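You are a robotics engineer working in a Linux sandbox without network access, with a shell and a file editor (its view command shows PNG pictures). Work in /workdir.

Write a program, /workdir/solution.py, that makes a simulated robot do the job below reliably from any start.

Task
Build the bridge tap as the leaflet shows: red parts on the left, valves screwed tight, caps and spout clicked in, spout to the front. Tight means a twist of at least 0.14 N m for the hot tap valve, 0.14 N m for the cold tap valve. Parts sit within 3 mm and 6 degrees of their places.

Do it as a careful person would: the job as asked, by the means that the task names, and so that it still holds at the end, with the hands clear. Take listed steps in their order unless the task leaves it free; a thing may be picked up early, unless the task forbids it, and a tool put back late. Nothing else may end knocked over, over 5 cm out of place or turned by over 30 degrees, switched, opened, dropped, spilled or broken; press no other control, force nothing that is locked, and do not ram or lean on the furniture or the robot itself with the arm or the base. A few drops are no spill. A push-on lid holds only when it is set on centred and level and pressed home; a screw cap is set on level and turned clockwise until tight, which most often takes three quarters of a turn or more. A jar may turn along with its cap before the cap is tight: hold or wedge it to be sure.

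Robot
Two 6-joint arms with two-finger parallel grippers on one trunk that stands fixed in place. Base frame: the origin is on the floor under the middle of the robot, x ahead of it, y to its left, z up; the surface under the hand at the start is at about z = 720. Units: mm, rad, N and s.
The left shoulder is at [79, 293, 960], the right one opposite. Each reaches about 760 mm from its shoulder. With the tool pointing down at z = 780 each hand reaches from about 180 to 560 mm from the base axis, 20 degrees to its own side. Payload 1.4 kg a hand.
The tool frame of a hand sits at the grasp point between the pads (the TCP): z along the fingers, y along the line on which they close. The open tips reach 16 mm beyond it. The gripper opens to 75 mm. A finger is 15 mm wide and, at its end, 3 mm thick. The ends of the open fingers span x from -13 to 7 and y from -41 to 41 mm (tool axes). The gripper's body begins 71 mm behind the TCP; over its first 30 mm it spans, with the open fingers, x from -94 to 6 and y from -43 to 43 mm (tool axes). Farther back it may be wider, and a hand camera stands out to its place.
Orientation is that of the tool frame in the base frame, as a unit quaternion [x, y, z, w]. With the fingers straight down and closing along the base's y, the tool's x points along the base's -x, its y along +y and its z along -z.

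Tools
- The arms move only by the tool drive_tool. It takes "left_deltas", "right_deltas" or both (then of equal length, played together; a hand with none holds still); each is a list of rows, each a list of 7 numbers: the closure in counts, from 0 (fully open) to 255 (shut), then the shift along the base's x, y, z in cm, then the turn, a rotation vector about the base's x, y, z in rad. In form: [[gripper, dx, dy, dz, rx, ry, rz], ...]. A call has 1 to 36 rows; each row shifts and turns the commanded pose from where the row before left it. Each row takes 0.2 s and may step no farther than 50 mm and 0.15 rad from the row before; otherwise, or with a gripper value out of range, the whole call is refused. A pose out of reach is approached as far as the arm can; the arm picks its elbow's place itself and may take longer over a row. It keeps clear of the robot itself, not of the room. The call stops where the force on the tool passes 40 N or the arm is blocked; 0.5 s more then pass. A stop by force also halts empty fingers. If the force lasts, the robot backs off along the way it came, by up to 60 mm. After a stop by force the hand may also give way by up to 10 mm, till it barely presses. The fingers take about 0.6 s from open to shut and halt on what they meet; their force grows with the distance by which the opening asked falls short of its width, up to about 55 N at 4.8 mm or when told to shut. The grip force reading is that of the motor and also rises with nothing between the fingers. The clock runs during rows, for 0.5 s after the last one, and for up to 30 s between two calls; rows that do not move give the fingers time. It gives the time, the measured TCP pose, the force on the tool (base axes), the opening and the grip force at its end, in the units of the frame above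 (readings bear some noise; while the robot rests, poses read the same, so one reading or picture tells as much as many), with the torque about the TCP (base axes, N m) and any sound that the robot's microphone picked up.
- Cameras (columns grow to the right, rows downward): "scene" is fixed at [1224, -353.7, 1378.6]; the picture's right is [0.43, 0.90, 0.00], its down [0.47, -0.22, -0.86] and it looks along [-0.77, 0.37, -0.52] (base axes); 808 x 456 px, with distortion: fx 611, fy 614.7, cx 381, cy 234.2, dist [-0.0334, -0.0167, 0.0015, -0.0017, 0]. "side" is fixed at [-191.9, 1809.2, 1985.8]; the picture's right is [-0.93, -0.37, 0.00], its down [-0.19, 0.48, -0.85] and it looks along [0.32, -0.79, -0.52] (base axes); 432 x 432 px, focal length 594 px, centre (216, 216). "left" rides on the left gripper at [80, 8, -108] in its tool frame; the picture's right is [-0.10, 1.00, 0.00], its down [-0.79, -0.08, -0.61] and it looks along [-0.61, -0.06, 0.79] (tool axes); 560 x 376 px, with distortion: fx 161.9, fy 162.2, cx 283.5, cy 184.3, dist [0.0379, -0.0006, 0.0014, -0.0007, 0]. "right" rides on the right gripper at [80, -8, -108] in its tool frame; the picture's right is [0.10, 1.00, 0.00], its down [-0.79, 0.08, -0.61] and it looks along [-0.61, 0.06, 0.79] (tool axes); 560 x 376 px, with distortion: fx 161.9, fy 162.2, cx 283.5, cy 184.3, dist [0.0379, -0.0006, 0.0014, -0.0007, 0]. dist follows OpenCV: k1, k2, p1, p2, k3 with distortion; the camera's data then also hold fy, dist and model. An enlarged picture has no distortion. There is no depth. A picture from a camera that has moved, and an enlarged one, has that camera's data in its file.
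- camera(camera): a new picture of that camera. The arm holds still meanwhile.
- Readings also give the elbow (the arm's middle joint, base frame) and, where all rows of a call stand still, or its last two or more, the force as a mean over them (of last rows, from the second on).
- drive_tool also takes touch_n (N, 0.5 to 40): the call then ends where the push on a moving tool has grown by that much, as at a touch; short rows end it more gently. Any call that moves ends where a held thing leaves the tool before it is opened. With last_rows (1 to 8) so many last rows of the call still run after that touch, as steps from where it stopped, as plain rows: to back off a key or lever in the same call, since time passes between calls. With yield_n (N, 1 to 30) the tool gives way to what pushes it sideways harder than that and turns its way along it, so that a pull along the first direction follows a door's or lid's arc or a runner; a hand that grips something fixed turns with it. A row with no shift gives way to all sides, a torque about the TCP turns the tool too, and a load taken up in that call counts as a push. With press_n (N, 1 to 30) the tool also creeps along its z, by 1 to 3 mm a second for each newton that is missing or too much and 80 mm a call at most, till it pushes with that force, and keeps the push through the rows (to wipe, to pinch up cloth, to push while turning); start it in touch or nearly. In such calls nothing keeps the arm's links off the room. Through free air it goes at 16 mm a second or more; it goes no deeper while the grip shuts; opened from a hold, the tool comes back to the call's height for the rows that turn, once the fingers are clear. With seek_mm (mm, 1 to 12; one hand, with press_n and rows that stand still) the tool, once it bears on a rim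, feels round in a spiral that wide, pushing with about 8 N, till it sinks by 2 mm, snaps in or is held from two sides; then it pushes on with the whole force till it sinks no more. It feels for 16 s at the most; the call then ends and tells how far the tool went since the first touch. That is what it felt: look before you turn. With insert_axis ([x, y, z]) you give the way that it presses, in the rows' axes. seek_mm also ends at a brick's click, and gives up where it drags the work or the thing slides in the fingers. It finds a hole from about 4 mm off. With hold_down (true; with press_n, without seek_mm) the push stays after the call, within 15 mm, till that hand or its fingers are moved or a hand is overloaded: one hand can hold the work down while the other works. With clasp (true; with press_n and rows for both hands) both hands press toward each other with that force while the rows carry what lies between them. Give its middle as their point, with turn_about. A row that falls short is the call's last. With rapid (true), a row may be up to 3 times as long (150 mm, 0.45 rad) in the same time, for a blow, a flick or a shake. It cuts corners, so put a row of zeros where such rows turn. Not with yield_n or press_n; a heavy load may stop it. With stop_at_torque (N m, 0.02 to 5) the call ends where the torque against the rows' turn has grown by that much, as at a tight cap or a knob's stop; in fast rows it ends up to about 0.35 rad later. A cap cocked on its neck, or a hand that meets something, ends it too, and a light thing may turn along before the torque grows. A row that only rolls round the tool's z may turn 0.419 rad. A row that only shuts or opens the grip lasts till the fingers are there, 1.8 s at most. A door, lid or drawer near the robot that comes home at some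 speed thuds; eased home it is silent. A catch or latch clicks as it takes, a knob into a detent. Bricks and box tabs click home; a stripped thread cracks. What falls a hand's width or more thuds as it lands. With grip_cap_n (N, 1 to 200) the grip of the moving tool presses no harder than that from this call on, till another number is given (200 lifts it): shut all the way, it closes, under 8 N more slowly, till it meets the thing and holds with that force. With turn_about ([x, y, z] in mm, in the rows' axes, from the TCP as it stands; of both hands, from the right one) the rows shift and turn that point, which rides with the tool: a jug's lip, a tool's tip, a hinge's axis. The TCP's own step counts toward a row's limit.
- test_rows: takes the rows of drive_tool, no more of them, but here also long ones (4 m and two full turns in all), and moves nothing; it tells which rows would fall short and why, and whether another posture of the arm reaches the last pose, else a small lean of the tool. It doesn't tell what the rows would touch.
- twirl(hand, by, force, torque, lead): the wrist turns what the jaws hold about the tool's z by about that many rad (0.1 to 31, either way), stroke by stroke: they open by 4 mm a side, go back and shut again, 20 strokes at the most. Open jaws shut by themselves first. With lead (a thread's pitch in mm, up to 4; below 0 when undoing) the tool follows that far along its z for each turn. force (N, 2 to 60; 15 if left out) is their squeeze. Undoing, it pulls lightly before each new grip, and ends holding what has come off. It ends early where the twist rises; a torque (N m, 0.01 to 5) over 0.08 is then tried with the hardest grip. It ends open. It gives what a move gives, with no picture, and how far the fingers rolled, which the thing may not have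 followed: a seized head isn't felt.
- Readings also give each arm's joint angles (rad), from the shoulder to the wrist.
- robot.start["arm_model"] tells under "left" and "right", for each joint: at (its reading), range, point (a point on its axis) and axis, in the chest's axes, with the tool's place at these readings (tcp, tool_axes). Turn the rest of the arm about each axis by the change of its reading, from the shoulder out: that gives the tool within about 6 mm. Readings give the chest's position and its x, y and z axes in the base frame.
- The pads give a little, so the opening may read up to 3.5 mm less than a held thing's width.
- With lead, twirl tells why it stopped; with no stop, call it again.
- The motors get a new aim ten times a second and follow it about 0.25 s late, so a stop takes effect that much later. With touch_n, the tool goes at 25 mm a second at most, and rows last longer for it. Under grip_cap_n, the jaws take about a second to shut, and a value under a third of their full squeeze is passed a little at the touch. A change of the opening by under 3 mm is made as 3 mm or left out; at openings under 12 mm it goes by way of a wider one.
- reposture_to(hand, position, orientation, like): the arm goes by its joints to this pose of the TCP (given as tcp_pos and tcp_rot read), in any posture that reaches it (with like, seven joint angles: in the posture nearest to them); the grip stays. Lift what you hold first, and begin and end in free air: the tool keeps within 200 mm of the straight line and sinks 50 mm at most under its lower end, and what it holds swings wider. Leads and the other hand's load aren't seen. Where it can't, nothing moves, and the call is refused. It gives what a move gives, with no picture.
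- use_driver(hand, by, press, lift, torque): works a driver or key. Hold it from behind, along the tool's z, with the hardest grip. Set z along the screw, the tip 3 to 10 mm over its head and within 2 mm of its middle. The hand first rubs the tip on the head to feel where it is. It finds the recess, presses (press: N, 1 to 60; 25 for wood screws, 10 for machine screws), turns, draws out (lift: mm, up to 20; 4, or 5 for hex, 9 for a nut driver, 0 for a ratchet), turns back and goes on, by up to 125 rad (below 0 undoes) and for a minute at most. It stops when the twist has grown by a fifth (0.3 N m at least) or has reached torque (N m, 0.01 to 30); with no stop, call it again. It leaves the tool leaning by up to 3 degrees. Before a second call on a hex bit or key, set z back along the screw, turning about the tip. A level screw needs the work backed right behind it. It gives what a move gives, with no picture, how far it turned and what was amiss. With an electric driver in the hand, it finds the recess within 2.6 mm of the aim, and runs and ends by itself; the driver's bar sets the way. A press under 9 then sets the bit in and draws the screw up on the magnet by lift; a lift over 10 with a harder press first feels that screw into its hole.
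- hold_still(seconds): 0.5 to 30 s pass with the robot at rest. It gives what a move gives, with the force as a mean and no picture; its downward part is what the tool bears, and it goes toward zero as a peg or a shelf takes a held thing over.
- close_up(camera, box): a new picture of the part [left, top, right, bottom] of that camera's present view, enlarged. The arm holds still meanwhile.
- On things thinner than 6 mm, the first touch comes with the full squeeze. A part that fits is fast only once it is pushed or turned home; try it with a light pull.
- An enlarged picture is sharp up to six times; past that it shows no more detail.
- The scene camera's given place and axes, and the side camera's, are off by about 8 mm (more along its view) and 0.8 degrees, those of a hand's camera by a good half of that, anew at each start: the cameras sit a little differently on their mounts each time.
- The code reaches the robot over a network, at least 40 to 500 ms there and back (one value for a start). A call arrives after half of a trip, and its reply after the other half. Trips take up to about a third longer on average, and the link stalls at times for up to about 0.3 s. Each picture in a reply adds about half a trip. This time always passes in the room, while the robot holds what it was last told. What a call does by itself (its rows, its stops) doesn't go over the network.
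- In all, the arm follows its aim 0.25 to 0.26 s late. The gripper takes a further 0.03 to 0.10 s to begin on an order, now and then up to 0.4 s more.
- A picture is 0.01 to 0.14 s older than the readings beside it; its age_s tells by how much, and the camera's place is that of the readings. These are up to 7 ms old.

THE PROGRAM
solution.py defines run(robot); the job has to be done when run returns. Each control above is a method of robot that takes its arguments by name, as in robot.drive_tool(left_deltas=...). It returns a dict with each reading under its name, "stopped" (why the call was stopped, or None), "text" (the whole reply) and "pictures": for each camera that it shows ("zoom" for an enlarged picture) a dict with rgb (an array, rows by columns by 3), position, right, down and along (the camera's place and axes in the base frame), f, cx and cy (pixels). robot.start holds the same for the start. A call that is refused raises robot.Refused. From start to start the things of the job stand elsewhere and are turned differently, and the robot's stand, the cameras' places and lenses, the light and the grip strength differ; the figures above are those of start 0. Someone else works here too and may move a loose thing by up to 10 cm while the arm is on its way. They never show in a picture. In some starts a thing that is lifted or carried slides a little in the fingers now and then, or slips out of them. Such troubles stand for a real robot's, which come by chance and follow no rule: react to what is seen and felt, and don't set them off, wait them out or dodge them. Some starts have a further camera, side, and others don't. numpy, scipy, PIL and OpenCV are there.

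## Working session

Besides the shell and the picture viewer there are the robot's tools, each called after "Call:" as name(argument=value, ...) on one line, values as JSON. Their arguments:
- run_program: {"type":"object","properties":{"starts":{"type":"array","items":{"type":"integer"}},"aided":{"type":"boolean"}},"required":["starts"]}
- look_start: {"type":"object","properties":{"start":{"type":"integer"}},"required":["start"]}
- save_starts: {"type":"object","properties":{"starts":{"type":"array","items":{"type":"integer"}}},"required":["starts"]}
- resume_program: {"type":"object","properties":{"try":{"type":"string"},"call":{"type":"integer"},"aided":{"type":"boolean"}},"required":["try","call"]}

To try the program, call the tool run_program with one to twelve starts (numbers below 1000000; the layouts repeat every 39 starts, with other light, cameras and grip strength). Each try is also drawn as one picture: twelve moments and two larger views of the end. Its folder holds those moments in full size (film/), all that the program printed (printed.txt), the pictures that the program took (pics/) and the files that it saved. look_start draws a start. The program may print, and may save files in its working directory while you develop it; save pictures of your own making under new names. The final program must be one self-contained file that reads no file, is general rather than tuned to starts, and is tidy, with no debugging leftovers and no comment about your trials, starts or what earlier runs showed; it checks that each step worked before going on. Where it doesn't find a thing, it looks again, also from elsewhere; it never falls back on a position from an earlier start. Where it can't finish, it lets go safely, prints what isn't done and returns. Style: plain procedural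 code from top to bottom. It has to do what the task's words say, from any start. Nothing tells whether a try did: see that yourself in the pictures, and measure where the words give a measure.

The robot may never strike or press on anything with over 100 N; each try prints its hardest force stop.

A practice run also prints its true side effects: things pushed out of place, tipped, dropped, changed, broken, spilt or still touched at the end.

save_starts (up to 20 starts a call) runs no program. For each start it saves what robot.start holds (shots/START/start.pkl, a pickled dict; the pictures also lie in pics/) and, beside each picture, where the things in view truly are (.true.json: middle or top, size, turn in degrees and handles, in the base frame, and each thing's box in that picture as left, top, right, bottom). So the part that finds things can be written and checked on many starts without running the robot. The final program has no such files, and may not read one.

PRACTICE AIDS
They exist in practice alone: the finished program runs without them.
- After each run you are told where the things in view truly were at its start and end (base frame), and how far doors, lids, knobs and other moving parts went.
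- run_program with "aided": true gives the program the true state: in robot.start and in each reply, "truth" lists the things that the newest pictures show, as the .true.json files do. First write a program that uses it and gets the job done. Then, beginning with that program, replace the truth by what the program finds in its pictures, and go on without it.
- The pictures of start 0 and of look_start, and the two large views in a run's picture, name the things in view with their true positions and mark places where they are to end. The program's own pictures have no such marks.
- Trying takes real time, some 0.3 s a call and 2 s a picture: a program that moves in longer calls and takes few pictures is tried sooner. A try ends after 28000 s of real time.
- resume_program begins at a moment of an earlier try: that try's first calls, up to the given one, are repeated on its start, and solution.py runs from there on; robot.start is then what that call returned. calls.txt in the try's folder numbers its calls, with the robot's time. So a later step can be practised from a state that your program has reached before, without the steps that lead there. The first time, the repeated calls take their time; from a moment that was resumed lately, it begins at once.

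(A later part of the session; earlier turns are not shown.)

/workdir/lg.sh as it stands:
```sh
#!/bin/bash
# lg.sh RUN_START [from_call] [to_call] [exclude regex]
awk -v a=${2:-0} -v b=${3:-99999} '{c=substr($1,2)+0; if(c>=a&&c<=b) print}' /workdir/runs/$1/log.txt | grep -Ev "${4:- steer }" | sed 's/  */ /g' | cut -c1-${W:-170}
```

View /tmp/m.jpg

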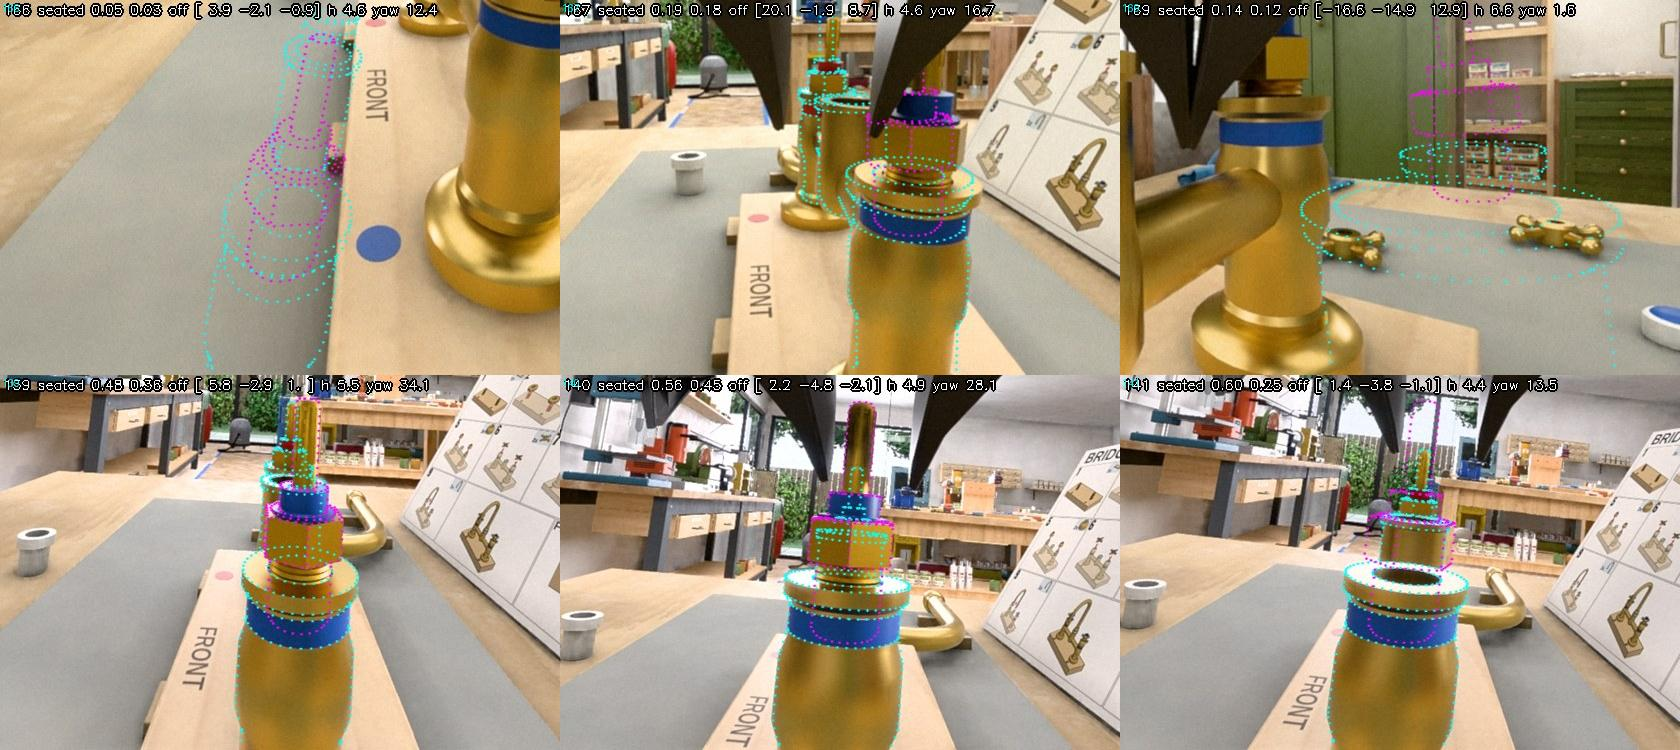

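```bash
cd /workdir; cat dev/trace_print.py; ./py dev/trace_print.py 036_start37 356 366; ./py dev/trace_print.py 036_start30 322 335; ls runs/036_start37/pics | wc -l; ls runs/036_start37/pics | sed -n '200,204p'; grep -n -E "^ *(359|360|361|362|363)\b" runs/036_start37/calls.txt | cut -c1-250
```

```text
import sys,pickle,numpy as np
np.set_printoptions(precision=3,suppress=True,linewidth=200)
f=open('/workdir/runs/%s/trace.pkl'%sys.argv[1],'rb');a,b=int(sys.argv[2]),int(sys.argv[3])
while True:
    try: d=pickle.load(f)
    except EOFError: break
    if a<=d['call']<=b: print(d['call'],d['hand'][0],d['rows'],'q',d['q'],'miss',((d['goal']-d['q'])*1000).round().astype(int),'F',np.round(d['force'][:3]).astype(int))
359 r 8 q [ 0.23   0.483 -0.077 -1.33   0.007  0.014] miss [ 1 -5 12 -7  0 -2] F [ 0  0 -1]
361 r 15 q [ 0.068  1.017 -1.07  -0.457  0.74   1.251] miss [ -1  -2  52 107   8  15] F [-14   2  -3]
364 r 17 q [ 0.069  1.085 -0.979 -0.393  0.754  1.243] miss [  -7  -80  132 -113   -5   29] F [10 -1  0]
366 r 4 q [ 0.068  1.045 -0.957 -0.434  0.747  1.22 ] miss [ -4  19 -22 -18   2   7] F [-7  1 -2]
323 r 11 q [ 0.173  1.1   -1.012 -0.559  0.995  1.072] miss [  2 -42  73 -51  10  11] F [6 1 1]
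325 r 8 q [ 0.166  1.117 -0.9   -0.689  1.019  1.098] miss [  3 -23  26 -13 -12  -3] F [-5  1 -1]
327 r 2 q [ 0.161  1.114 -0.935 -0.635  1.025  1.127] miss [  1   3  35 -26   5   4] F [-5 -1  0]
328 r 2 q [ 0.16   1.14  -0.969 -0.604  1.03   1.15 ] miss [  0  -7  33 -22   2   0] F [-8  0 -2]
329 r 2 q [ 0.166  1.137 -1.024 -0.561  1.015  1.159] miss [  3   3  55 -32 -13  -3] F [-8 -1 -1]
330 r 2 q [ 0.165  1.2   -1.095 -0.506  1.018  1.175] miss [  1 -29  72 -46  -1   0] F [4 0 1]
332 r 27 q [ 0.589  0.926 -0.606 -0.878 -0.953 -0.955] miss [  0   5 -10   5 -21 -13] F [ 3  2 -1]
334 r 20 q [ 0.166  1.062 -0.826 -0.74   1.007  1.098] miss [ 0  4 20  0  1  1] F [-1  0  0]
308
272_zoom.png
275_zoom.json
275_zoom.png
277_zoom.json
277_zoom.png
359:359 812.7 s drive_tool
360:360 812.7 s close_up
361:361 817.4 s drive_tool
362:362 817.5 s close_up
363:363 819.2 s drive_tool
```

```bash
cd /workdir; from(){ grep "MARK $2" runs/$1/log.txt | $3 -1 | sed 's/\[\([0-9]*\).*/\1/'; }; W=150 ./lg.sh 036_start29 $(from 036_start29 "spout" head) 9999 " steer |paint|overlook|travel|scan|line up|spot" | sed 's/; the commanded pose.*//; s/hot tap valve.*hot index/.. hot index/; s/deck flange[^]]*]//' | head -75
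```

```text
[659 1417] #231 seated 0.58 0.68 off [2.5 0.4 0.7] h 0.8 yaw -46.5
[659 1417] MARK spout cpu 139
[659 1417] PLAN spout -30.06 left [307.82 370.77 736.23] 251 [0, 930] -3.89 -inf 0 0
[662 1431] #232 spout 0.61 [-1.95 1.13 4.39]
[664 1433] #233 spout 0.57 [0.02 1.18 0.29]
[669 1442] gripped spout 22.00 19.40
[673 1458] #234 hold 0.59 [-48.1 200.2 48.9]
[675 1463] REPLY ['stopped in row 4 (left hand): the force on the tool passed its limit at 40 N (the readings are from after the stop); the commanded 
[676 1464] put down, over by -1.72
[677 1465] TRUTH swan neck spout [311. 261. 734. 92.] y124
[678 1466] TRUTH swan neck spout [311. 261. 732. 91.] y111
[680 1469] #235 spout 0.56 [ 0.05 0.97 -2.83]
[680 1469] MARK spout cpu 145
[680 1469] PLAN spout -15.50 left None 251 [0, 115] -3.71 -11.79 0 0
[682 1478] #236 spout 0.50 [ 1.26 -3.01 -2.32]
[684 1481] #237 spout 0.54 [-0.5 -0.63 0.82]
[688 1488] gripped spout 19.20 19.40
[692 1501] #238 seat 0.41 [1.7 0.3 0.4] held 0.44 [75.4 0.1 20.6] at [ 2.5 -0.6 42.2]
[696 1507] #239 seat 0.22 [ 0.8 3.5 -0.2] held 0.38 [72.7 -0.2 27. ] at [ 1. -9.9 30.5]
[700 1514] #240 seat 0.32 [-0.4 0.7 0.4] held 0.42 [75. 0. 21.6] at [ 0.9 5.3 28.4]
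[704 1520] #241 seat 0.29 [-0.3 -0.7 0. ] held 0.39 [74.9 -0.1 21.5] at [ 0. 0.9 28. ]
[706 1523] #242 seat 0.31 [ 0.4 -0.1 0. ] held 0.41 [75.1 0. 20.9] at [ 0.5 0.4 30.4]
[708 1525] #243 seat 0.30 [-0.2 0.2 -0.2] held 0.42 [75.3 -0. 20.6] at [ 1.1 0.2 31.8]
[708 1525] MARK lined spout cpu 151
[710 1528] #244 seat 0.27 [ 0.4 -0.8 -1.5] held 0.53 [81.3 -2.1 30.5] at [-0.5 -7.8 14.7]
[713 1533] #245 seat 0.29 [ 0.2 -0.3 -0.3] held 0.25 [83.2 -1.2 30.9] at [ 0.6 -8.5 6. ]
[713 1533] press 8.16 10 1.20
[714 1540] TRUTH .. hot index cap [609. 100. 898. 1.] y-76 cold tap valve [609. -80. 864. 1.] y-73 cold index cap 
[715 1540] #246 seat 0.34 [-1.2 0.2 1.7] held 0.30 [83.9 -1.5 30.9] at [ 0.7 -9.4 -8.4]
[716 1544] TRUTH .. hot index cap [611. 100. 897. 0.] y-76 cold tap valve [611. -80. 864. 0.] y-73 cold index cap 
[717 1544] #247 seat 0.40 [1.6 2.1 1.2] held 0.48 [75.4 0.5 21.4] at [ 0.4 -0.6 41.5]
[722 1552] #248 seat 0.35 [ 0.7 1.7 -0.5] held 0.37 [75.3 0.3 21.7] at [ 0.5 -2.5 33. ]
[726 1557] #249 seat 0.37 [0.1 0.5 0. ] held 0.36 [75.2 0.3 22.4] at [ 2.2 -2.4 32.6]
[730 1562] #250 seat 0.39 [-0.6 -0.1 0. ] held 0.37 [75.4 0.3 21.8] at [ 2.1 -0.4 30.4]
[734 1568] #251 seat 0.36 [ 0.5 0.2 -0.2] held 0.37 [75.5 0.3 21.3] at [ 0.6 -0.8 31.8]
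[738 1574] #252 seat 0.36 [0.2 0.5 0. ] held 0.35 [75.4 0.2 21.7] at [ 0.6 -1.6 32.2]
[742 1579] #253 seat 0.39 [ 0.1 -0.1 0.1] held 0.35 [75.5 0.3 21.6] at [ 2.9 -0.4 32.8]
[746 1584] #254 seat 0.40 [-0.6 -0.8 -0.1] held 0.37 [75.5 0.3 21.3] at [ 2.6 -0.2 32.9]
[749 1588] #255 seat 0.37 [-0.1 -0.1 -0.2] held 0.36 [75.5 0.3 21.3] at [ 1.7 -0.1 32.5]
[749 1588] MARK lined spout cpu 159
[751 1591] #256 seat 0.27 [-0.1 -0.5 -1.5] held 0.36 [75.1 0.1 23.1] at [ 0.2 -1. 21.9]
[751 1591] press 3 3 1
[753 1597] #257 seat 0.33 [ 1.3 -0. 1.4] held 0.32 [73.6 0.4 26.2] at [-0.1 -4.2 9. ]
[756 1602] #258 seat 0.32 [-1. -1.1 -1.7] held 0.51 [73.5 0.6 25.9] at [ 0.5 -3.4 2.3]
[756 1602] press 3.63 10 0.00
[758 1606] #259 seat 0.33 [0.2 0.9 1.1] held 0.45 [73. 0.2 28.9] at [ 1.4 -8.2 2.5]
[758 1606] press 4.18 16 0.00
[759 1610] REPLY ['heard: snap'] []
[760 1610] #260 seat 0.38 [0.1 0.2 0.4] held 0.58 [71.9 -0. 29.3] at [ 1.4 -8.7 2.2]
[760 1610] press 3.90 22 0.00
[762 1615] #261 seat 0.37 [-0.7 -0.4 -0.3] held 0.50 [72.2 -0. 28.3] at [ 1.2 -8.1 2. ]
[762 1615] press 3.65 28 0.00
[763 1618] TRUTH bridge body [609. 11. 819. 2.] y-90 cross handle [607. 101. 882. 2.] y-90 valve shroud [609. 101. 862. 2.] y-40 cross handle [607. -7
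[763 1618] REPLY ['stopped in row 11 (left hand): the arm was blocked
[765 1619] #262 seat 0.33 [-0.9 0.2 0.3] held 0.44 [72. -0. 28.5] at [ 1.1 -7.3 2.3]
[765 1619] press 3.83 34 0.00
[766 1623] TRUTH valve shroud [606. -79. 863. 3.] y96 cross handle [605. 100. 883. 3.] y-90 valve shroud [607. 101. 863. 3.] y-40 cross handle [605. -
[766 1623] REPLY ['stopped in row 11 (left hand): the arm was blocked
[768 1624] #263 seat 0.30 [-1.6 0.4 -0. ] held 0.43 [72.3 0.2 28. ] at [ 1.5 -7. 2.3]
[768 1624] press 3.86 40 0.00
[769 1628] TRUTH bridge body [608. 10. 820. 4.] y-90 cross handle [603. 100. 883. 4.] y-90 valve shroud [605. 101. 863. 4.] y-40 cross handle [603. -8
[769 1628] REPLY ['stopped in row 11 (left hand): the arm was blocked
[771 1628] #264 seat 0.27 [-1.4 1.2 -0. ] held 0.40 [72.5 0.4 27.6] at [ 1.8 -7.7 2.2]
[771 1628] press 3.89 46 0.00
[772 1632] TRUTH bridge body [607. 10. 821. 6.] y-90 valve shroud [602. -79. 863. 6.] y96 cross handle [600. 100. 883. 6.] y-90 valve shroud [603. 101
[772 1632] REPLY ['stopped in row 10 (left hand): the arm was blocked
[773 1633] TRUTH valve shroud [604. -80. 863. 5.] y96 hot tap valve [604. 100. 865. 5.] y-76 cold index cap [600. -80. 898. 5.] y-75
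[774 1633] #265 seat 0.21 [-1.4 3.5 0.1] held 0.41 [72.3 0.4 28.3] at [ 1.9 -11.5 2.5]
[774 1633] press 4.53 46 0.00
[775 1636] TRUTH .. hot index cap [597. 100. 899. 7.] y-76 cold index cap [597. -80. 899. 7.] y-75
[775 1636] REPLY ['stopped in row 10 (left hand): the arm was blocked
[776 1637] TRUTH .. hot index cap [599. 100. 898. 6.] y-76 cold index cap [599. -80. 898. 6.] y-75
[777 1637] #266 seat 0.20 [-0.4 -1.9 0.3] held 0.44 [72.4 0.3 28.3] at [ 1.9 -8.8 2.4]
[779 1641] #267 seat 0.14 [-2.6 1.8 2.1] held 0.47 [72.6 0.7 29.3] at [ 0.5 -2.7 2.1]
[781 1647] TRUTH hot index cap [601. 101. 898. 5.] y-76 cold tap valve [604. -79. 866. 5.] y-73 cold index cap [601. -79. 899. 5.] y-75
```

```bash
cd /workdir; from(){ grep "MARK $2" runs/$1/log.txt | $3 -1 | sed 's/\[\([0-9]*\).*/\1/'; }; W=150 ./lg.sh 036_start35 $(from 036_start35 "lined spout" head) 9999 " steer |paint|overlook|travel|scan|line up|spot" | sed 's/; the commanded pose.*//' | head -40;  grep -h "lean" runs/036_*/log.txt | sed 's/.*lean//' | tr -s ' ' | tr '\n' ';'
```

```text
[675 1411] #229 seat 0.39 [ 0.1 -0.5 0.1] held 0.55 [77.4 0.2 -2.6] at [ 1.2 -0.2 32.7]
[675 1411] MARK lined spout cpu 133
[677 1414] #230 seat 0.44 [ 0.1 0.5 -1.4] held 0.59 [77.3 0.1 -2. ] at [ 0.1 0.2 21. ]
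[677 1414] press 3 3 1
[679 1420] #231 seat 0.47 [-0.3 -1.1 1.4] held 0.64 [84.1 0.9 23.3] at [ 16. -14.7 -3.2]
[681 1424] #232 seat 0.46 [ 3. -0.2 -1.4] held 0.57 [77.9 0.5 1.3] at [ 0.1 0.7 43.7]
[686 1431] #233 seat 0.44 [ 0.6 0.7 -0.3] held 0.53 [77.9 0.4 1.5] at [-0.3 -0.6 28.1]
[690 1436] #234 seat 0.44 [ 0.3 -0.4 -0.2] held 0.53 [77.9 0.4 1.6] at [-0. -0.8 28.8]
[692 1438] #235 seat 0.44 [-0.3 -0.1 0.1] held 0.53 [77.9 0.4 1.6] at [ 1.6 -0.7 31.1]
[692 1438] MARK lined spout cpu 135
[694 1440] #236 seat 0.45 [-0.1 0.2 -1.1] held 0.55 [77.7 0.3 2.3] at [ 0.9 -0.6 22.2]
[694 1440] press 3 3 1
[695 1446] TRUTH bridge body [612. -40. 819. 1.] y-90 valve shroud [613. 50. 862. 1.] y-94 cross handle [ 613. -130. 882. 1.] y-90 cross handle [614. 
[696 1446] #237 seat 0.42 [ 1.4 -1.4 1.4] held 0.55 [77.8 0.4 1.9] at [ 0.3 0.6 20.5]
[696 1446] press 3 5 2
[697 1452] TRUTH bridge body [610. -40. 819. 1.] y-90 hot tap valve [611. 50. 864. 1.] y-62 hot index cap [611. 50. 897. 1.] y-76 cold tap valve [ 611
[697 1452] REPLY ['heard: snap'] []
[698 1452] #238 seat 0.46 [-1.2 0.8 0.5] held 0.52 [85.3 -0.3 22.6] at [ 11.4 -11.5 -6.7]
[699 1456] TRUTH cross handle [608. 51. 882. 1.] y-1 hot tap valve [609. 51. 864. 1.] y-62 hot index cap [608. 51. 898. 1.] y-76 cold tap valve [ 608.
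[700 1456] #239 seat 0.44 [2.4 0.5 1.4] held 0.60 [87.5 1.2 29.9] at [ 8.4 -8.2 -10.7]
[701 1460] TRUTH bridge body [608. -39. 822. 3.] y-90 valve shroud [606. 52. 863. 3.] y-94 cross handle [ 605. -128. 886. 3.] y-89 valve shroud [ 605.
[702 1462] TRUTH cross handle [ 603. -126. 889. 4.] y-89 valve shroud [ 604. -127. 869. 4.] y56 hot index cap [603. 54. 898. 4.] y-76 cold tap valve [
[703 1464] TRUTH bridge body [608. -39. 824. 5.] y-90 valve shroud [604. 53. 863. 5.] y-94 cross handle [603. 54. 883. 5.] y-1 hot tap valve [605. 53.
[704 1466] TRUTH cold tap valve [ 604. -127. 873. 5.] y-73
[705 1466] #240 seat 0.21 [-1.3 1. 4.2] held 0.57 [87.6 0.2 46.7] at [ 1.3 -1.9 -15.4]
[706 1470] TRUTH bridge body [606. -39. 826. 3.] y-90 valve shroud [603. 51. 868. 3.] y-94 cross handle [ 603. -128. 890. 3.] y-89 cross handle [603. 
[707 1472] TRUTH bridge body [606. -39. 824. 4.] y-90 valve shroud [603. 52. 865. 4.] y-94 valve shroud [ 602. -128. 869. 4.] y56 cross handle [602. 5
[708 1475] TRUTH cross handle [ 601. -126. 889. 5.] y-89 cross handle [601. 54. 883. 5.] y-1 hot tap valve [603. 53. 866. 5.] y-62 hot index cap [600.
[710 1477] #241 seat 0.33 [-3.2 2.4 0.6] held 0.64 [87.7 -0.1 47.3] at [ 1.8 -2. -15.9]
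[711 1481] TRUTH bridge body [606. -39. 830. 3.] y-90 valve shroud [603. 51. 872. 3.] y-94 cross handle [ 602. -128. 893. 3.] y-89 valve shroud [ 603.
[712 1483] TRUTH bridge body [606. -38. 827. 5.] y-90 valve shroud [602. 52. 868. 5.] y-94 cross handle [ 601. -127. 892. 5.] y-89 valve shroud [ 602.
[713 1485] TRUTH valve shroud [601. 53. 866. 6.] y-94 cross handle [ 599. -126. 892. 6.] y-90 valve shroud [ 600. -126. 872. 6.] y56 cross handle [599
[714 1487] TRUTH bridge body [605. -38. 827. 7.] y-90 cross handle [ 597. -125. 894. 7.] y-90 valve shroud [ 599. -126. 874. 7.] y56 hot index cap [59
[715 1487] #242 seat 0.23 [-0.9 -0.6 2.4] held 0.57 [87. -1.2 49.4] at [ 1.5 -2.2 -16. ]
[716 1491] TRUTH bridge body [610. -39. 819. 0.] y-90 hot tap valve [610. 51. 864. 0.] y-62 hot index cap [610. 51. 897. 0.] y-76 cold tap valve [ 610
[716 1491] REPLY ['heard: pop'] []
[720 1497] #243 seat 0.35 [ 6.7 -0.8 -11.4] held 0.33 [78. -0.6 57.6] at [ 5.2 -5.6 57.6]
[727 1510] #244 seat 0.24 [ 0.2 -1. 0.1] held 0.48 [73.2 0.4 38.9] at [-10.3 11.4 42.8]
[734 1521] #245 seat 0.25 [-0.5 0.3 0.3] held 0.47 [73.2 0.3 38.9] at [ 1.7 -1.2 32. ]
[734 1521] MARK lined spout cpu 141
 0.51 -0.1 [ 4.5 -0.3 -2.8]; 0.45 0.5 [1.2 1.3 0.4]; 0.48 0.2 [ 3.4 -0. -2.3]; 0.42 -0.3 [ 2.9 -0.7 -1. ]; 0.44 0.3 [ 0.6 -0.8 -0.6]; 0.47 0.4 [ 2.4 -1.7 -1.2]; 0.45 0.0 [ 2.9 -1.4 -1.8]; 0.42 0.7 [ 0. 1.4 -1.1]; 0.44 0.8 [ 1.7 -1.1 0.4]; 0.48 0.7 [-1.4 -1.4 -0.4]; 0.43 0.5 [-1.1 0.3 -0.9]; 0.50 0.5 [ 0.9 -0.1 0.4]; 0.40 -0.2 [ 3. -0.3 -1.6]; 0.47 0.5 [ 2.6 0.1 -1.3]; 0.46 0.5 [ 2.9 -0.8 -1.8]; 0.33 -4.0 [6.9 1. 0.4]; 0.31 -2.4 [ 3.7 1.9 -0.2]; 0.38 -3.0 [ 7.7 1.2 -1.3]; 0.34 -1.9 [ 3.3 0.8 -0.8]; 0.33 -1.7 [ 0.9 -0.1 3.1]; 0.40 -1.7 [2.4 4.2 0.7]; 0.44 0.1 [ 4.5 -1. -2.2]; 0.47 0.4 [ 1.9 -0.1 -0.7]; 0.43 0.5 [ 3.5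 -1.2 -1.8];
```

```bash
cd /workdir; W=130 ./lg.sh 036_start35 734 9999 " steer |paint|overlook|travel|scan|line up|spot" | sed 's/; the commanded pose.*//; s/TRUTH.*swan/TRUTH swan/' | grep -v "TRUTH [^s]" | head -50; from(){ grep "MARK $2" runs/$1/log.txt | $3 -1 | sed 's/\[\([0-9]*\).*/\1/'; }; echo; W=130 ./lg.sh 036_start18 $(from 036_start18 "lined bush" head) 9999 "paint|overlook|travel|scan|line up|spot" | sed 's/; the commanded pose.*//; s/TRUTH.*spout bush/TRUTH bush/' | grep -v "TRUTH [^b]"| grep -v "TRUTH br" | head -50
```

```text
[734 1521] #245 seat 0.25 [-0.5 0.3 0.3] held 0.47 [73.2 0.3 38.9] at [ 1.7 -1.2 32. ]
[734 1521] MARK lined spout cpu 141
[736 1524] #246 seat 0.29 [-0.9 0.5 -1.1] held 0.42 [73.3 0.4 38.4] at [-0.4 0.6 18.2]
[739 1528] #247 seat 0.42 [0.5 0.3 1.9] held 0.39 [73.1 0.2 38.6] at [ 0.4 -0.5 3.1]
[739 1528] press 4.21 10 0.00
[741 1532] #248 seat 0.46 [-0.1 -1. 1.1] held 0.42 [72.7 0.2 39. ] at [ 1.1 -1. 2. ]
[742 1533] TRUTH swan neck spout [548. -44. 950. 4.] y-81
[743 1534] TRUTH swan neck spout [546. -45. 949. 3.] y-84
[745 1538] #249 seated 0.47 0.46 off [ 1.2 1.1 -1.1] h 1.2 yaw -15.8
[745 1538] MARK end cpu 143
[747 1541] #250 lean 0.33 -4.0 [6.9 1. 0.4]
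[749 1546] #251 spout 0.53 [ 9.48 -3.58 -1.2 ]
[751 1549] #252 spout 0.50 [ 1.39 1.48 -0.08]
[753 1553] gripped spout 19.20 19.40
[756 1559] TRUTH swan neck spout [554. -42. 953. 2.] y-86
[757 1560] TRUTH swan neck spout [546. -42. 949. 3.] y-87
[761 1574] #253 lean 0.31 -2.4 [ 3.7 1.9 -0.2]
[764 1586] #254 spout 0.55 [ 4.24 -1.43 -1.43]
[766 1589] #255 spout 0.51 [ 0.67 0.81 -0.97]
[769 1595] gripped spout 19.20 19.40
[772 1600] TRUTH swan neck spout [550. -42. 951. 1.] y-87
[773 1602] TRUTH swan neck spout [546. -42. 948. 3.] y-87
[776 1610] #256 lean 0.38 -3.0 [ 7.7 1.2 -1.3]
[778 1617] #257 spout 0.58 [ 6.98 -1.66 -2.32]
[780 1619] #258 spout 0.51 [0.32 2.08 0.45]
[782 1623] gripped spout 19.20 19.40
[785 1629] TRUTH swan neck spout [551. -40. 951. 0.] y-89
[786 1631] TRUTH swan neck spout [546. -40. 948. 3.] y-89
[790 1645] #259 lean 0.34 -1.9 [ 3.3 0.8 -0.8]
[791 1645] #260 seated 0.37 0.36 off [0.7 0.6 0.7] h -3.9 yaw -1.7
[793 1650] #261 lean 0.33 -1.7 [ 0.9 -0.1 3.1]
[794 1650] #262 seated 0.58 0.49 off [0.9 2. 1.3] h -0.6 yaw 91.4
[797 1661] #263 lean 0.40 -1.7 [2.4 4.2 0.7]
[798 1661] #264 seated 0.55 0.53 off [ 2. 2.1 -0.6] h -0.5 yaw 90.5

[1034 2016] #328 seat 0.46 [ 0.3 -0. -0.1] held 0.43 [32.4 0.7 28.8] at [ 1. 0.5 34. ]
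[1034 2016] MARK lined bush cpu 175
[1036 2018] #329 seat 0.47 [-0.5 0. -0.5] held 0.47 [32.4 0.6 28.9] at [-0.2 -0.1 23. ]
[1036 2018] press 3 3 1
[1038 2024] #330 seat 0.48 [ 0.3 -0. 0.5] held 0.44 [32.4 0.6 28.7] at [ 0. 0. 21.2]
[1041 2028] #331 seat 0.36 [ 1.4 -0.1 -0.2] held 0.49 [33.3 0.3 26.9] at [ 2.4 0.3 20.7]
[1041 2028] press 9.00 10 1.20
[1043 2035] #332 seat 0.41 [ 0.4 -0.2 0.6] held 0.56 [33.9 0.2 24.9] at [ 2.3 0.4 17. ]
[1043 2035] press 9.00 16 1.20
[1045 2042] #333 seat 0.46 [0. 0.3 0.5] held 0.63 [34.1 0.1 22.1] at [ 2. 0.4 10.7]
[1045 2042] press 9.00 22 0.00
[1046 2045] REPLY ['stopped in row 10 (right hand): the arm was blocked
[1048 2046] #334 seat 0.52 [-0.8 1.4 -0.4] held 0.66 [34.3 0.1 21.7] at [ 0.8 -0. 10.7]
[1049 2047] TRUTH bush [667. -40. 861. 11.] y-149
[1050 2048] TRUTH bush [662. -40. 860. 7.] y-150 hot tap valve [661. 50. 864. 0.] y-56 
[1052 2051] #335 seated 0.46 0.21 off [ 0.7 1.1 -1.8] h 12.9 yaw -29.0
[1052 2051] MARK bush cpu 177
[1052 2051] PLAN bush -0.53 right None 0 [1, 14] -0.18 -0.35 0 0
[1054 2054] #336 bush 0.23 [ 7.56 -1.57 -27.09]
[1054 2054] MARK bush cpu 178
[1080 2115] SURVEY bush? spout60:717,254,755,T91
[1203 2322] SURVEY bush32:726,209,749,T81 spout60:717,254,755,T91
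[1217 2355] #478 find spout 71 [780. 360. 755.]
[1230 2382] SURVEY bush? spout70:723,252,754,T90
[1230 2382] MARK bush cpu 310
[1256 2439] SURVEY bush? spout70:723,252,754,T90
[1371 2627] SURVEY bush? spout70:723,252,754,T90
```

```bash
cd /workdir; for s in 27 32 6 19 29 35 16 25; do echo -n "$s: "; awk '/MARK lined bush/{f=1} /MARK spout/{f=0} f' runs/036_start$s/log.txt | grep -E "seat|press|REPLY|TRUTH.*bush" | sed 's/  */ /g' | sed 's/.*held [0-9.]* \[ *\([^ ]*\) [^ ]* \([^ ]*\) *\] at \[/(\1,\2)[/; s/.*REPLY.*/STOP/; s/.*press/P/; s/.*TRUTH.*spout bush\([^y]*\).*/T\1/; s/.*seated \([0-9. ]*\)off.* h /S \1 h /; s/yaw.*//' | tr '\n' ' '; echo; done; grep -h "REPLY" runs/036_*/log.txt | grep -v "heard: snap" | sed 's/.*REPLY//; s/row [0-9]*//; s/\] \[.*//; s/(left hand)//; s/(right hand)//' | cut -c1-90 | sort | uniq -c | sort -rn | head
```

```text
27: (17.7,40.6)[ 0.8 0.8 23.7] P 3 3 1 (17.8,40.5)[ 0.7 0.6 21.5] (18.,40.3)[ 0.7 0.6 21.4] P 9.00 10 1.20 (18.2,40.1)[ 0.7 0.6 14.9] P 9.00 16 1.20 (18.6,39.7)[-0.4 -0. 0.3] T [559. -90. 850. 0.]  S 0.55 0.85  h 0.3  
32: (26.7,35.1)[-0.1 -0.1 23.9] P 3 3 1 (26.7,35.1)[-0.1 -0. 22.6] (28.,33.6)[ 2.6 -0.9 20.6] P 9.00 10 1.20 (28.2,33.4)[ 0.5 -0.1 16.5] P 9.00 16 1.20 (28.1,33.5)[-0.6 0.5 6.3] P 6.98 22 0.00 (26.3,34.7)[ 0.8 -0.2 0.1] T [612. 60. 850. 0.]  S 0.61 0.79  h 0.5  
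6: (26.5,34.7)[ 0.1 0.3 23.1] P 3 3 1 (26.5,34.7)[ 0.2 0.2 21.6] (27.3,33.9)[ 0.3 0.1 21.3] P 9.00 10 1.20 (27.5,33.7)[-0.4 0.1 16.2] P 9.00 16 1.20 (27.6,33.4)[-0.5 0.4 0.4] T [611. 10. 850. 1.]  S 0.60 0.73  h 0.7  
19: (22.2,39.1)[-0.5 -0.2 22.5] (22.7,38.7)[ 0.2 -0.4 21.5] P 9.00 10 1.20 (23.,38.4)[ 0.3 -0.1 13.9] P 9.00 16 1.20 (22.8,38.2)[-0.6 -0. -0.1] T [609. 59. 849. 0.]  S 0.58 0.78  h -0.3  
29: (28.2,31.)[ 0. 0.3 23.3] P 3 3 1 (28.3,31.1)[ 1. 0.5 21.6] (28.4,30.8)[ 3.6 1.5 19.5] P 9.00 10 1.20 (28.9,30.3)[ 0.6 0.1 16.7] P 9.00 16 1.20 (30.,29.)[-2.1 -1. 3.8] P 4.25 22 0.00 (32.4,25.8)[-5.7 -2.9 0.3] T [611. 10. 850. 1.]  S 0.58 0.68  h 0.8  
35: (28.1,35.2)[ 0.1 0.5 23.6] P 3 3 1 (28.,35.3)[ 0.1 0.5 20.8] (28.7,34.5)[ 1.9 0.5 19.9] P 9.00 10 1.20 (28.8,34.4)[ 0.2 0.1 14.6] P 9.00 16 1.20 (28.4,34.7)[ 0.1 -0.1 0.1] T [610. -40. 850. 1.]  S 0.60 0.64  h 0.5  
16: (19.2,41.3)[ 0.3 0.7 23.3] P 3 3 1 (19.2,41.2)[ 0.3 0.7 20.5] (19.4,41.1)[ 0.4 0.8 20.3] P 9.00 10 1.20 (19.5,41.)[ 0.7 0.9 15.6] P 9.00 16 1.20 (19.8,40.7)[ 0.3 0.6 -0.2] T [560. -89. 850. 0.]  S 0.61 0.90  h 0.2  
25: (18.2,41.7)[-0.2 -0.4 23.8] P 3 3 1 (18.2,41.7)[-0.1 -0.4 21.5] (18.6,41.4)[ 0. -0.5 21.3] P 9.00 10 1.20 (18.7,41.4)[ 0.3 -0.5 18.7] P 9.00 16 1.20 (18.8,41.3)[ 0.6 -0.3 13.1] P 9.00 22 0.00 (18.8,40.9)[ 0.3 -0.3 -0.4] T [560. 110. 849. 0.]  S 0.67 0.86  h 0.0  
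     42  ['stopped in  : the torque grew by the amount asked; the commanded pose is now the measur
      9  ['stopped in  : the force on the tool passed its limit at 40 N (the readings are from aft
      7  ['stopped in  : the arm was blocked; the commanded pose is now the measured one'
      5  ['stopped in  : the held thing left the tool; the commanded pose is now the measured one'
      5  ["left hand out of reach, approached as far as the arm can:  (row 2: the arm would meet t
      4  ["left hand out of reach, approached as far as the arm can:  (row 1: the arm would meet t
      1  ['stopped in  : the force on the tool passed its limit at 49 N (the readings are from aft
      1  ['stopped in  : the force on the tool passed its limit at 48 N (the readings are from aft
      1  ['stopped in  : the force on the tool passed its limit at 47 N (the readings are from aft
      1  ['heard: pop']  []
```

```bash
cd /workdir; grep -B6 -A3 "passed its limit" runs/036_start{19,18}/log.txt | sed 's/runs.036_start//; s/.log.txt//; s/  */ /g; s/the force on the tool passed its limit//' | grep -v " steer " | cut -c1-150 | head -50; for s in 18 19; do grep "MARK" runs/036_start$s/log.txt | sed 's/ cpu.*//; s/ [0-9]*\] MARK//' | tr '\n' ' '; echo; done
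```

```text
19-[656 1439] REPLY ["left hand out of reach, approached as far as the arm can: row 3 (row 3: the arm would meet the robot's body; short by 7.0 mm and
19-[658 1440] REPLY ["left hand out of reach, approached as far as the arm can: row 1 (row 1: the arm would meet the robot's body; short by 6.0 mm and
19-[659 1442] put down, over by 47.86
19-[660 1444] travel left [ 392.78 -129.89 775.49] rows 7 spare 0.93
19-[662 1447] #295 hold 0.74 [ 6.4 -0.1 13.8]
19:[663 1450] REPLY ['stopped in row 6 (left hand):  at 48 N (the readings are from after the stop); the commanded pose is now the measured one'] [[-0
19-[668 1458] put down, over by 42.82
19-[669 1461] travel left [ 265.33 -106.62 775.45] rows 16 spare 2.00
19-[671 1466] #296 hold 0.79 [10.8 -0.1 16.1]
19:[672 1468] REPLY ['stopped in row 6 (left hand):  at 47 N (the readings are from after the stop); the commanded pose is now the measured one'] [[-0
19-[677 1477] put down, over by 45.65
19-[678 1480] travel left [ 512.27 -209.27 798.43] rows 24 spare 2.00
19-[680 1486] #297 hold 0.73 [10.9 -0.2 16. ]
19-[685 1497] put down, over by 29.05
19-[686 1500] travel left [337.5 -66.57 780.51] rows 28 spare 2.00
19-[688 1507] #298 hold 0.75 [10.9 -0.1 16. ]
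19:[689 1509] REPLY ['stopped in row 7 (left hand):  at 49 N (the readings are from after the stop); the commanded pose is now the measured one'] [[0.
19-[694 1518] put down, over by 43.63
19-[695 1519] TRUTH valve shroud [356. -80. 774. 1.] y64
--
18-[580 1226] paint hot handle 0.00 174
18-[583 1232] gripped hot handle 22.00 22.60
18-[584 1234] travel right [400. -55.18 793.31] rows 14 spare 4.00
18-[586 1238] #186 hold 0.44 [ 0.9 -0.1 27.5]
18:[588 1243] REPLY ['stopped in row 4 (right hand):  at 40 N (the readings are from after the stop); the commanded pose is now the measured one'] [[-
18-[589 1244] put down, over by 2.15
18-[590 1245] TRUTH cross handle [378. -69. 728. 1.] y89
18-[593 1249] #187 hot handle 0.54 [-0.18 0.41 1.85]
[34 calibrated [70 hot flange [87 hot flange [100 lined hot flange [111 cold flange [130 cold flange [142 lined cold flange [155 body [175 lined body [194 hot valve [220 lined hot valve [230 screw hot valve [341 cold valve [365 lined cold valve [375 screw cold valve [479 hot shroud [498 hot shroud [517 lined hot shroud [527 cold shroud [544 cold shroud [566 lined cold shroud [576 hot handle [593 hot handle [620 lined hot handle [664 lined hot handle [696 lined hot handle [712 lined hot handle [729 hot handle [765 lined hot handle [777 lined hot handle [796 lined hot handle [808 hot handle [824 lined hot handle [838 lined hot handle [853 lined hot handle [865 lined hot handle [875 cold handle [886 cold handle [912 lined cold handle [922 hot cap [941 hot cap [970 lined hot cap [982 cold cap [1003 lined cold cap [1015 bush [1034 lined bush [1052 bush [1054 bush [1230 bush 
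[34 calibrated [90 hot flange [104 lined hot flange [115 cold flange [131 cold flange [144 lined cold flange [155 body [172 lined body [183 hot valve [202 lined hot valve [212 screw hot valve [296 cold valve [319 lined cold valve [329 screw cold valve [411 hot shroud [428 hot shroud [443 lined hot shroud [443 hot shroud [565 lined hot shroud [580 lined hot shroud [592 lined hot shroud [606 lined hot shroud [698 hot shroud [739 lined hot shroud [747 cold shroud [837 lined cold shroud [846 cold shroud [867 lined cold shroud [879 hot handle [905 lined hot handle [915 cold handle [924 cold handle [945 lined cold handle [955 hot cap [977 lined hot cap [987 cold cap [1009 lined cold cap [1023 bush [1045 lined bush [1058 spout [1079 spout [1105 lined spout [1120 end 
```

```bash
cd /workdir/dev; wc -l p_*.py; cat p_work.py
```

```text
   146 p_arm.py
   260 p_find.py
   117 p_fit.py
   385 p_hold.py
   167 p_main.py
    86 p_math.py
   130 p_parts.py
   246 p_plan.py
   132 p_see.py
   179 p_solid.py
   166 p_stage.py
    84 p_start.py
   102 p_work.py
  2200 total
from p_hold import *

# ---------------------------------------------------------------- screwing

STEM, NUT = 33, 12.5  # how high over a valve's seat the pads take its stem, and its nut
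TIGHT = .35  # N m


def round_valve(seat, height, azimuth, pitch):
    return tool_pose(seat[:3, 3] + height * Z, azimuth, pitch) @ pose(-PAD)


def plan_strokes(part):
    """The hand and the tool's lean that give the longest stroke round a valve, and the azimuths of its ends."""
    seat, solids, angles = seat_of(part), surroundings(part), np.radians(np.arange(-120, 121, 5))
    plans = []
    for (hand, arm), pitch in itertools.product(ARMS.items(), np.radians(np.arange(25, 66, 5))):
        good = np.ones(len(angles), bool)
        for height, gap in ((STEM + 6, 26.), (NUT, 42.)):
            poses = np.array([round_valve(seat, height, a, pitch) for a in angles])
            q = joints(arm, poses)
            good &= (comfort(q) > -6) & (q[:, 2] > -.8) & (room(poses, np.full(len(poses), gap), solids)[1] > 2)
        for usable, run in itertools.groupby(range(len(angles)), good.__getitem__):
            run = list(run)
            spare = max(0, len(run) - 27) // 2
            if usable:
                plans.append((min(len(run), 27) + .2 * spare - 6 * pitch, hand, pitch, angles[run[-1] - spare], angles[run[0] + spare]))
    return max(plans)[1:] if plans else None


def swing_round(arm, axis, angle, pace, **options):
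    """Takes the tool round the upright axis through a point."""
    T = tool(arm)
    poses = np.array([turned(T, Z * angle * t, axis) for t in eased(int(abs(angle) / pace) + 2)])
    return follow(arm, joints(arm, poses), False, **options)


def azimuth_of(arm):
    return heading(tool(arm)[:3, 1]) - np.pi / 2


def run_down(arm, part, pitch, first, last):
    """Turns the valve in by its stem, stroke by stroke. Tells whether it came down to its seat."""
    heights = []
    while len(heights) < 30:
        height, seat, _ = sight_seated(arm, part)
        heights.append(height)
        if max(heights[-2:]) < .7 or len(heights) > 4 and heights[-5] - height < .5:
            break
        steer(arm, round_valve(seat, STEM + height, first, pitch), (2.2, 3, .035, .08), tries=4)
        set_gap(arm, 0)
        swing_round(arm, seat[:3, 3], last - first, .085, push=np.r_[-1.5 * Z, 0, 0, 0])
        set_gap(arm, 24)
        back = [round_valve(seat, STEM + height, last + (first - last) * t, pitch) for t in eased(int((first - last) / .12) + 2)]
        follow(arm, joints(arm, np.array(back)))
    return heights[-1] < 1.5


def tighten(arm, part, pitch, first, last):
    """Turns the valve by the flats of its nut till the torque stops it and it goes no farther."""
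    flats, middle, stops = np.pi / 6, (first + last) / 2 + .15, 0
    set_gap(arm, 42)
    for attempt in range(10):
        height, seat, _ = sight_seated(arm, part)
        goal = round_valve(seat, NUT + height, middle + wrap(heading(part['T'][:3, 0]) + flats - middle, np.pi / 3), pitch)
        if np.linalg.norm((tool(arm) - goal)[:3, 3]) > 6 or abs(azimuth_of(arm) - heading(goal[:3, 2])) > .06:
            glide(arm, shifted(goal, 7 * Z))
            steer(arm, shifted(goal, 7 * Z), (2, 3, .03, .05), tries=3)
            glide(arm, goal, 4, learn=False)
        steer(arm, goal, (1.6, 1.6, .03, .04), tries=5)
        set_gap(arm, 0)
        gap, before, stopped = arm['gap'], azimuth_of(arm), False
        if gap > 24.6:
            flats += np.pi / 6
        elif gap > 20:
            swing_round(arm, seat[:3, 3], -.5, .016, stop_at_torque=TIGHT)
            stopped = 'torque' in str(WORLD['stopped'])
        gone = before - azimuth_of(arm)
        log('tighten gap', gap, 'stopped', stopped, 'gone', np.degrees(gone))  # dev
        set_gap(arm, 42)
        stops += stopped
        if stopped and stops > 1 and gone < .06:
            return sight_seated(arm, part)[0] < 1.2
    return False


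def screw(part):
    """Screws a valve that rests on its thread down and tight. Tells whether it is."""
    strokes = plan_strokes(part)
    if strokes is None:
        return False
    hand, pitch, first, last = strokes
    log('strokes', hand, np.degrees([pitch, first, last]))  # dev
    arm = take_turn(hand)
    arm['grip'] = counts(24)
    if not travel(arm, round_valve(seat_of(part), STEM + 41, first, pitch)):
        return False
    height, seat, _ = sight_seated(arm, part)
    glide(arm, round_valve(seat, STEM + height, first, pitch), 6)
    done = run_down(arm, part, pitch, first, last) and tighten(arm, part, pitch, first, last)
    glide(arm, shifted(tool(arm), 65 * Z), 8, learn=False)
    return done
```

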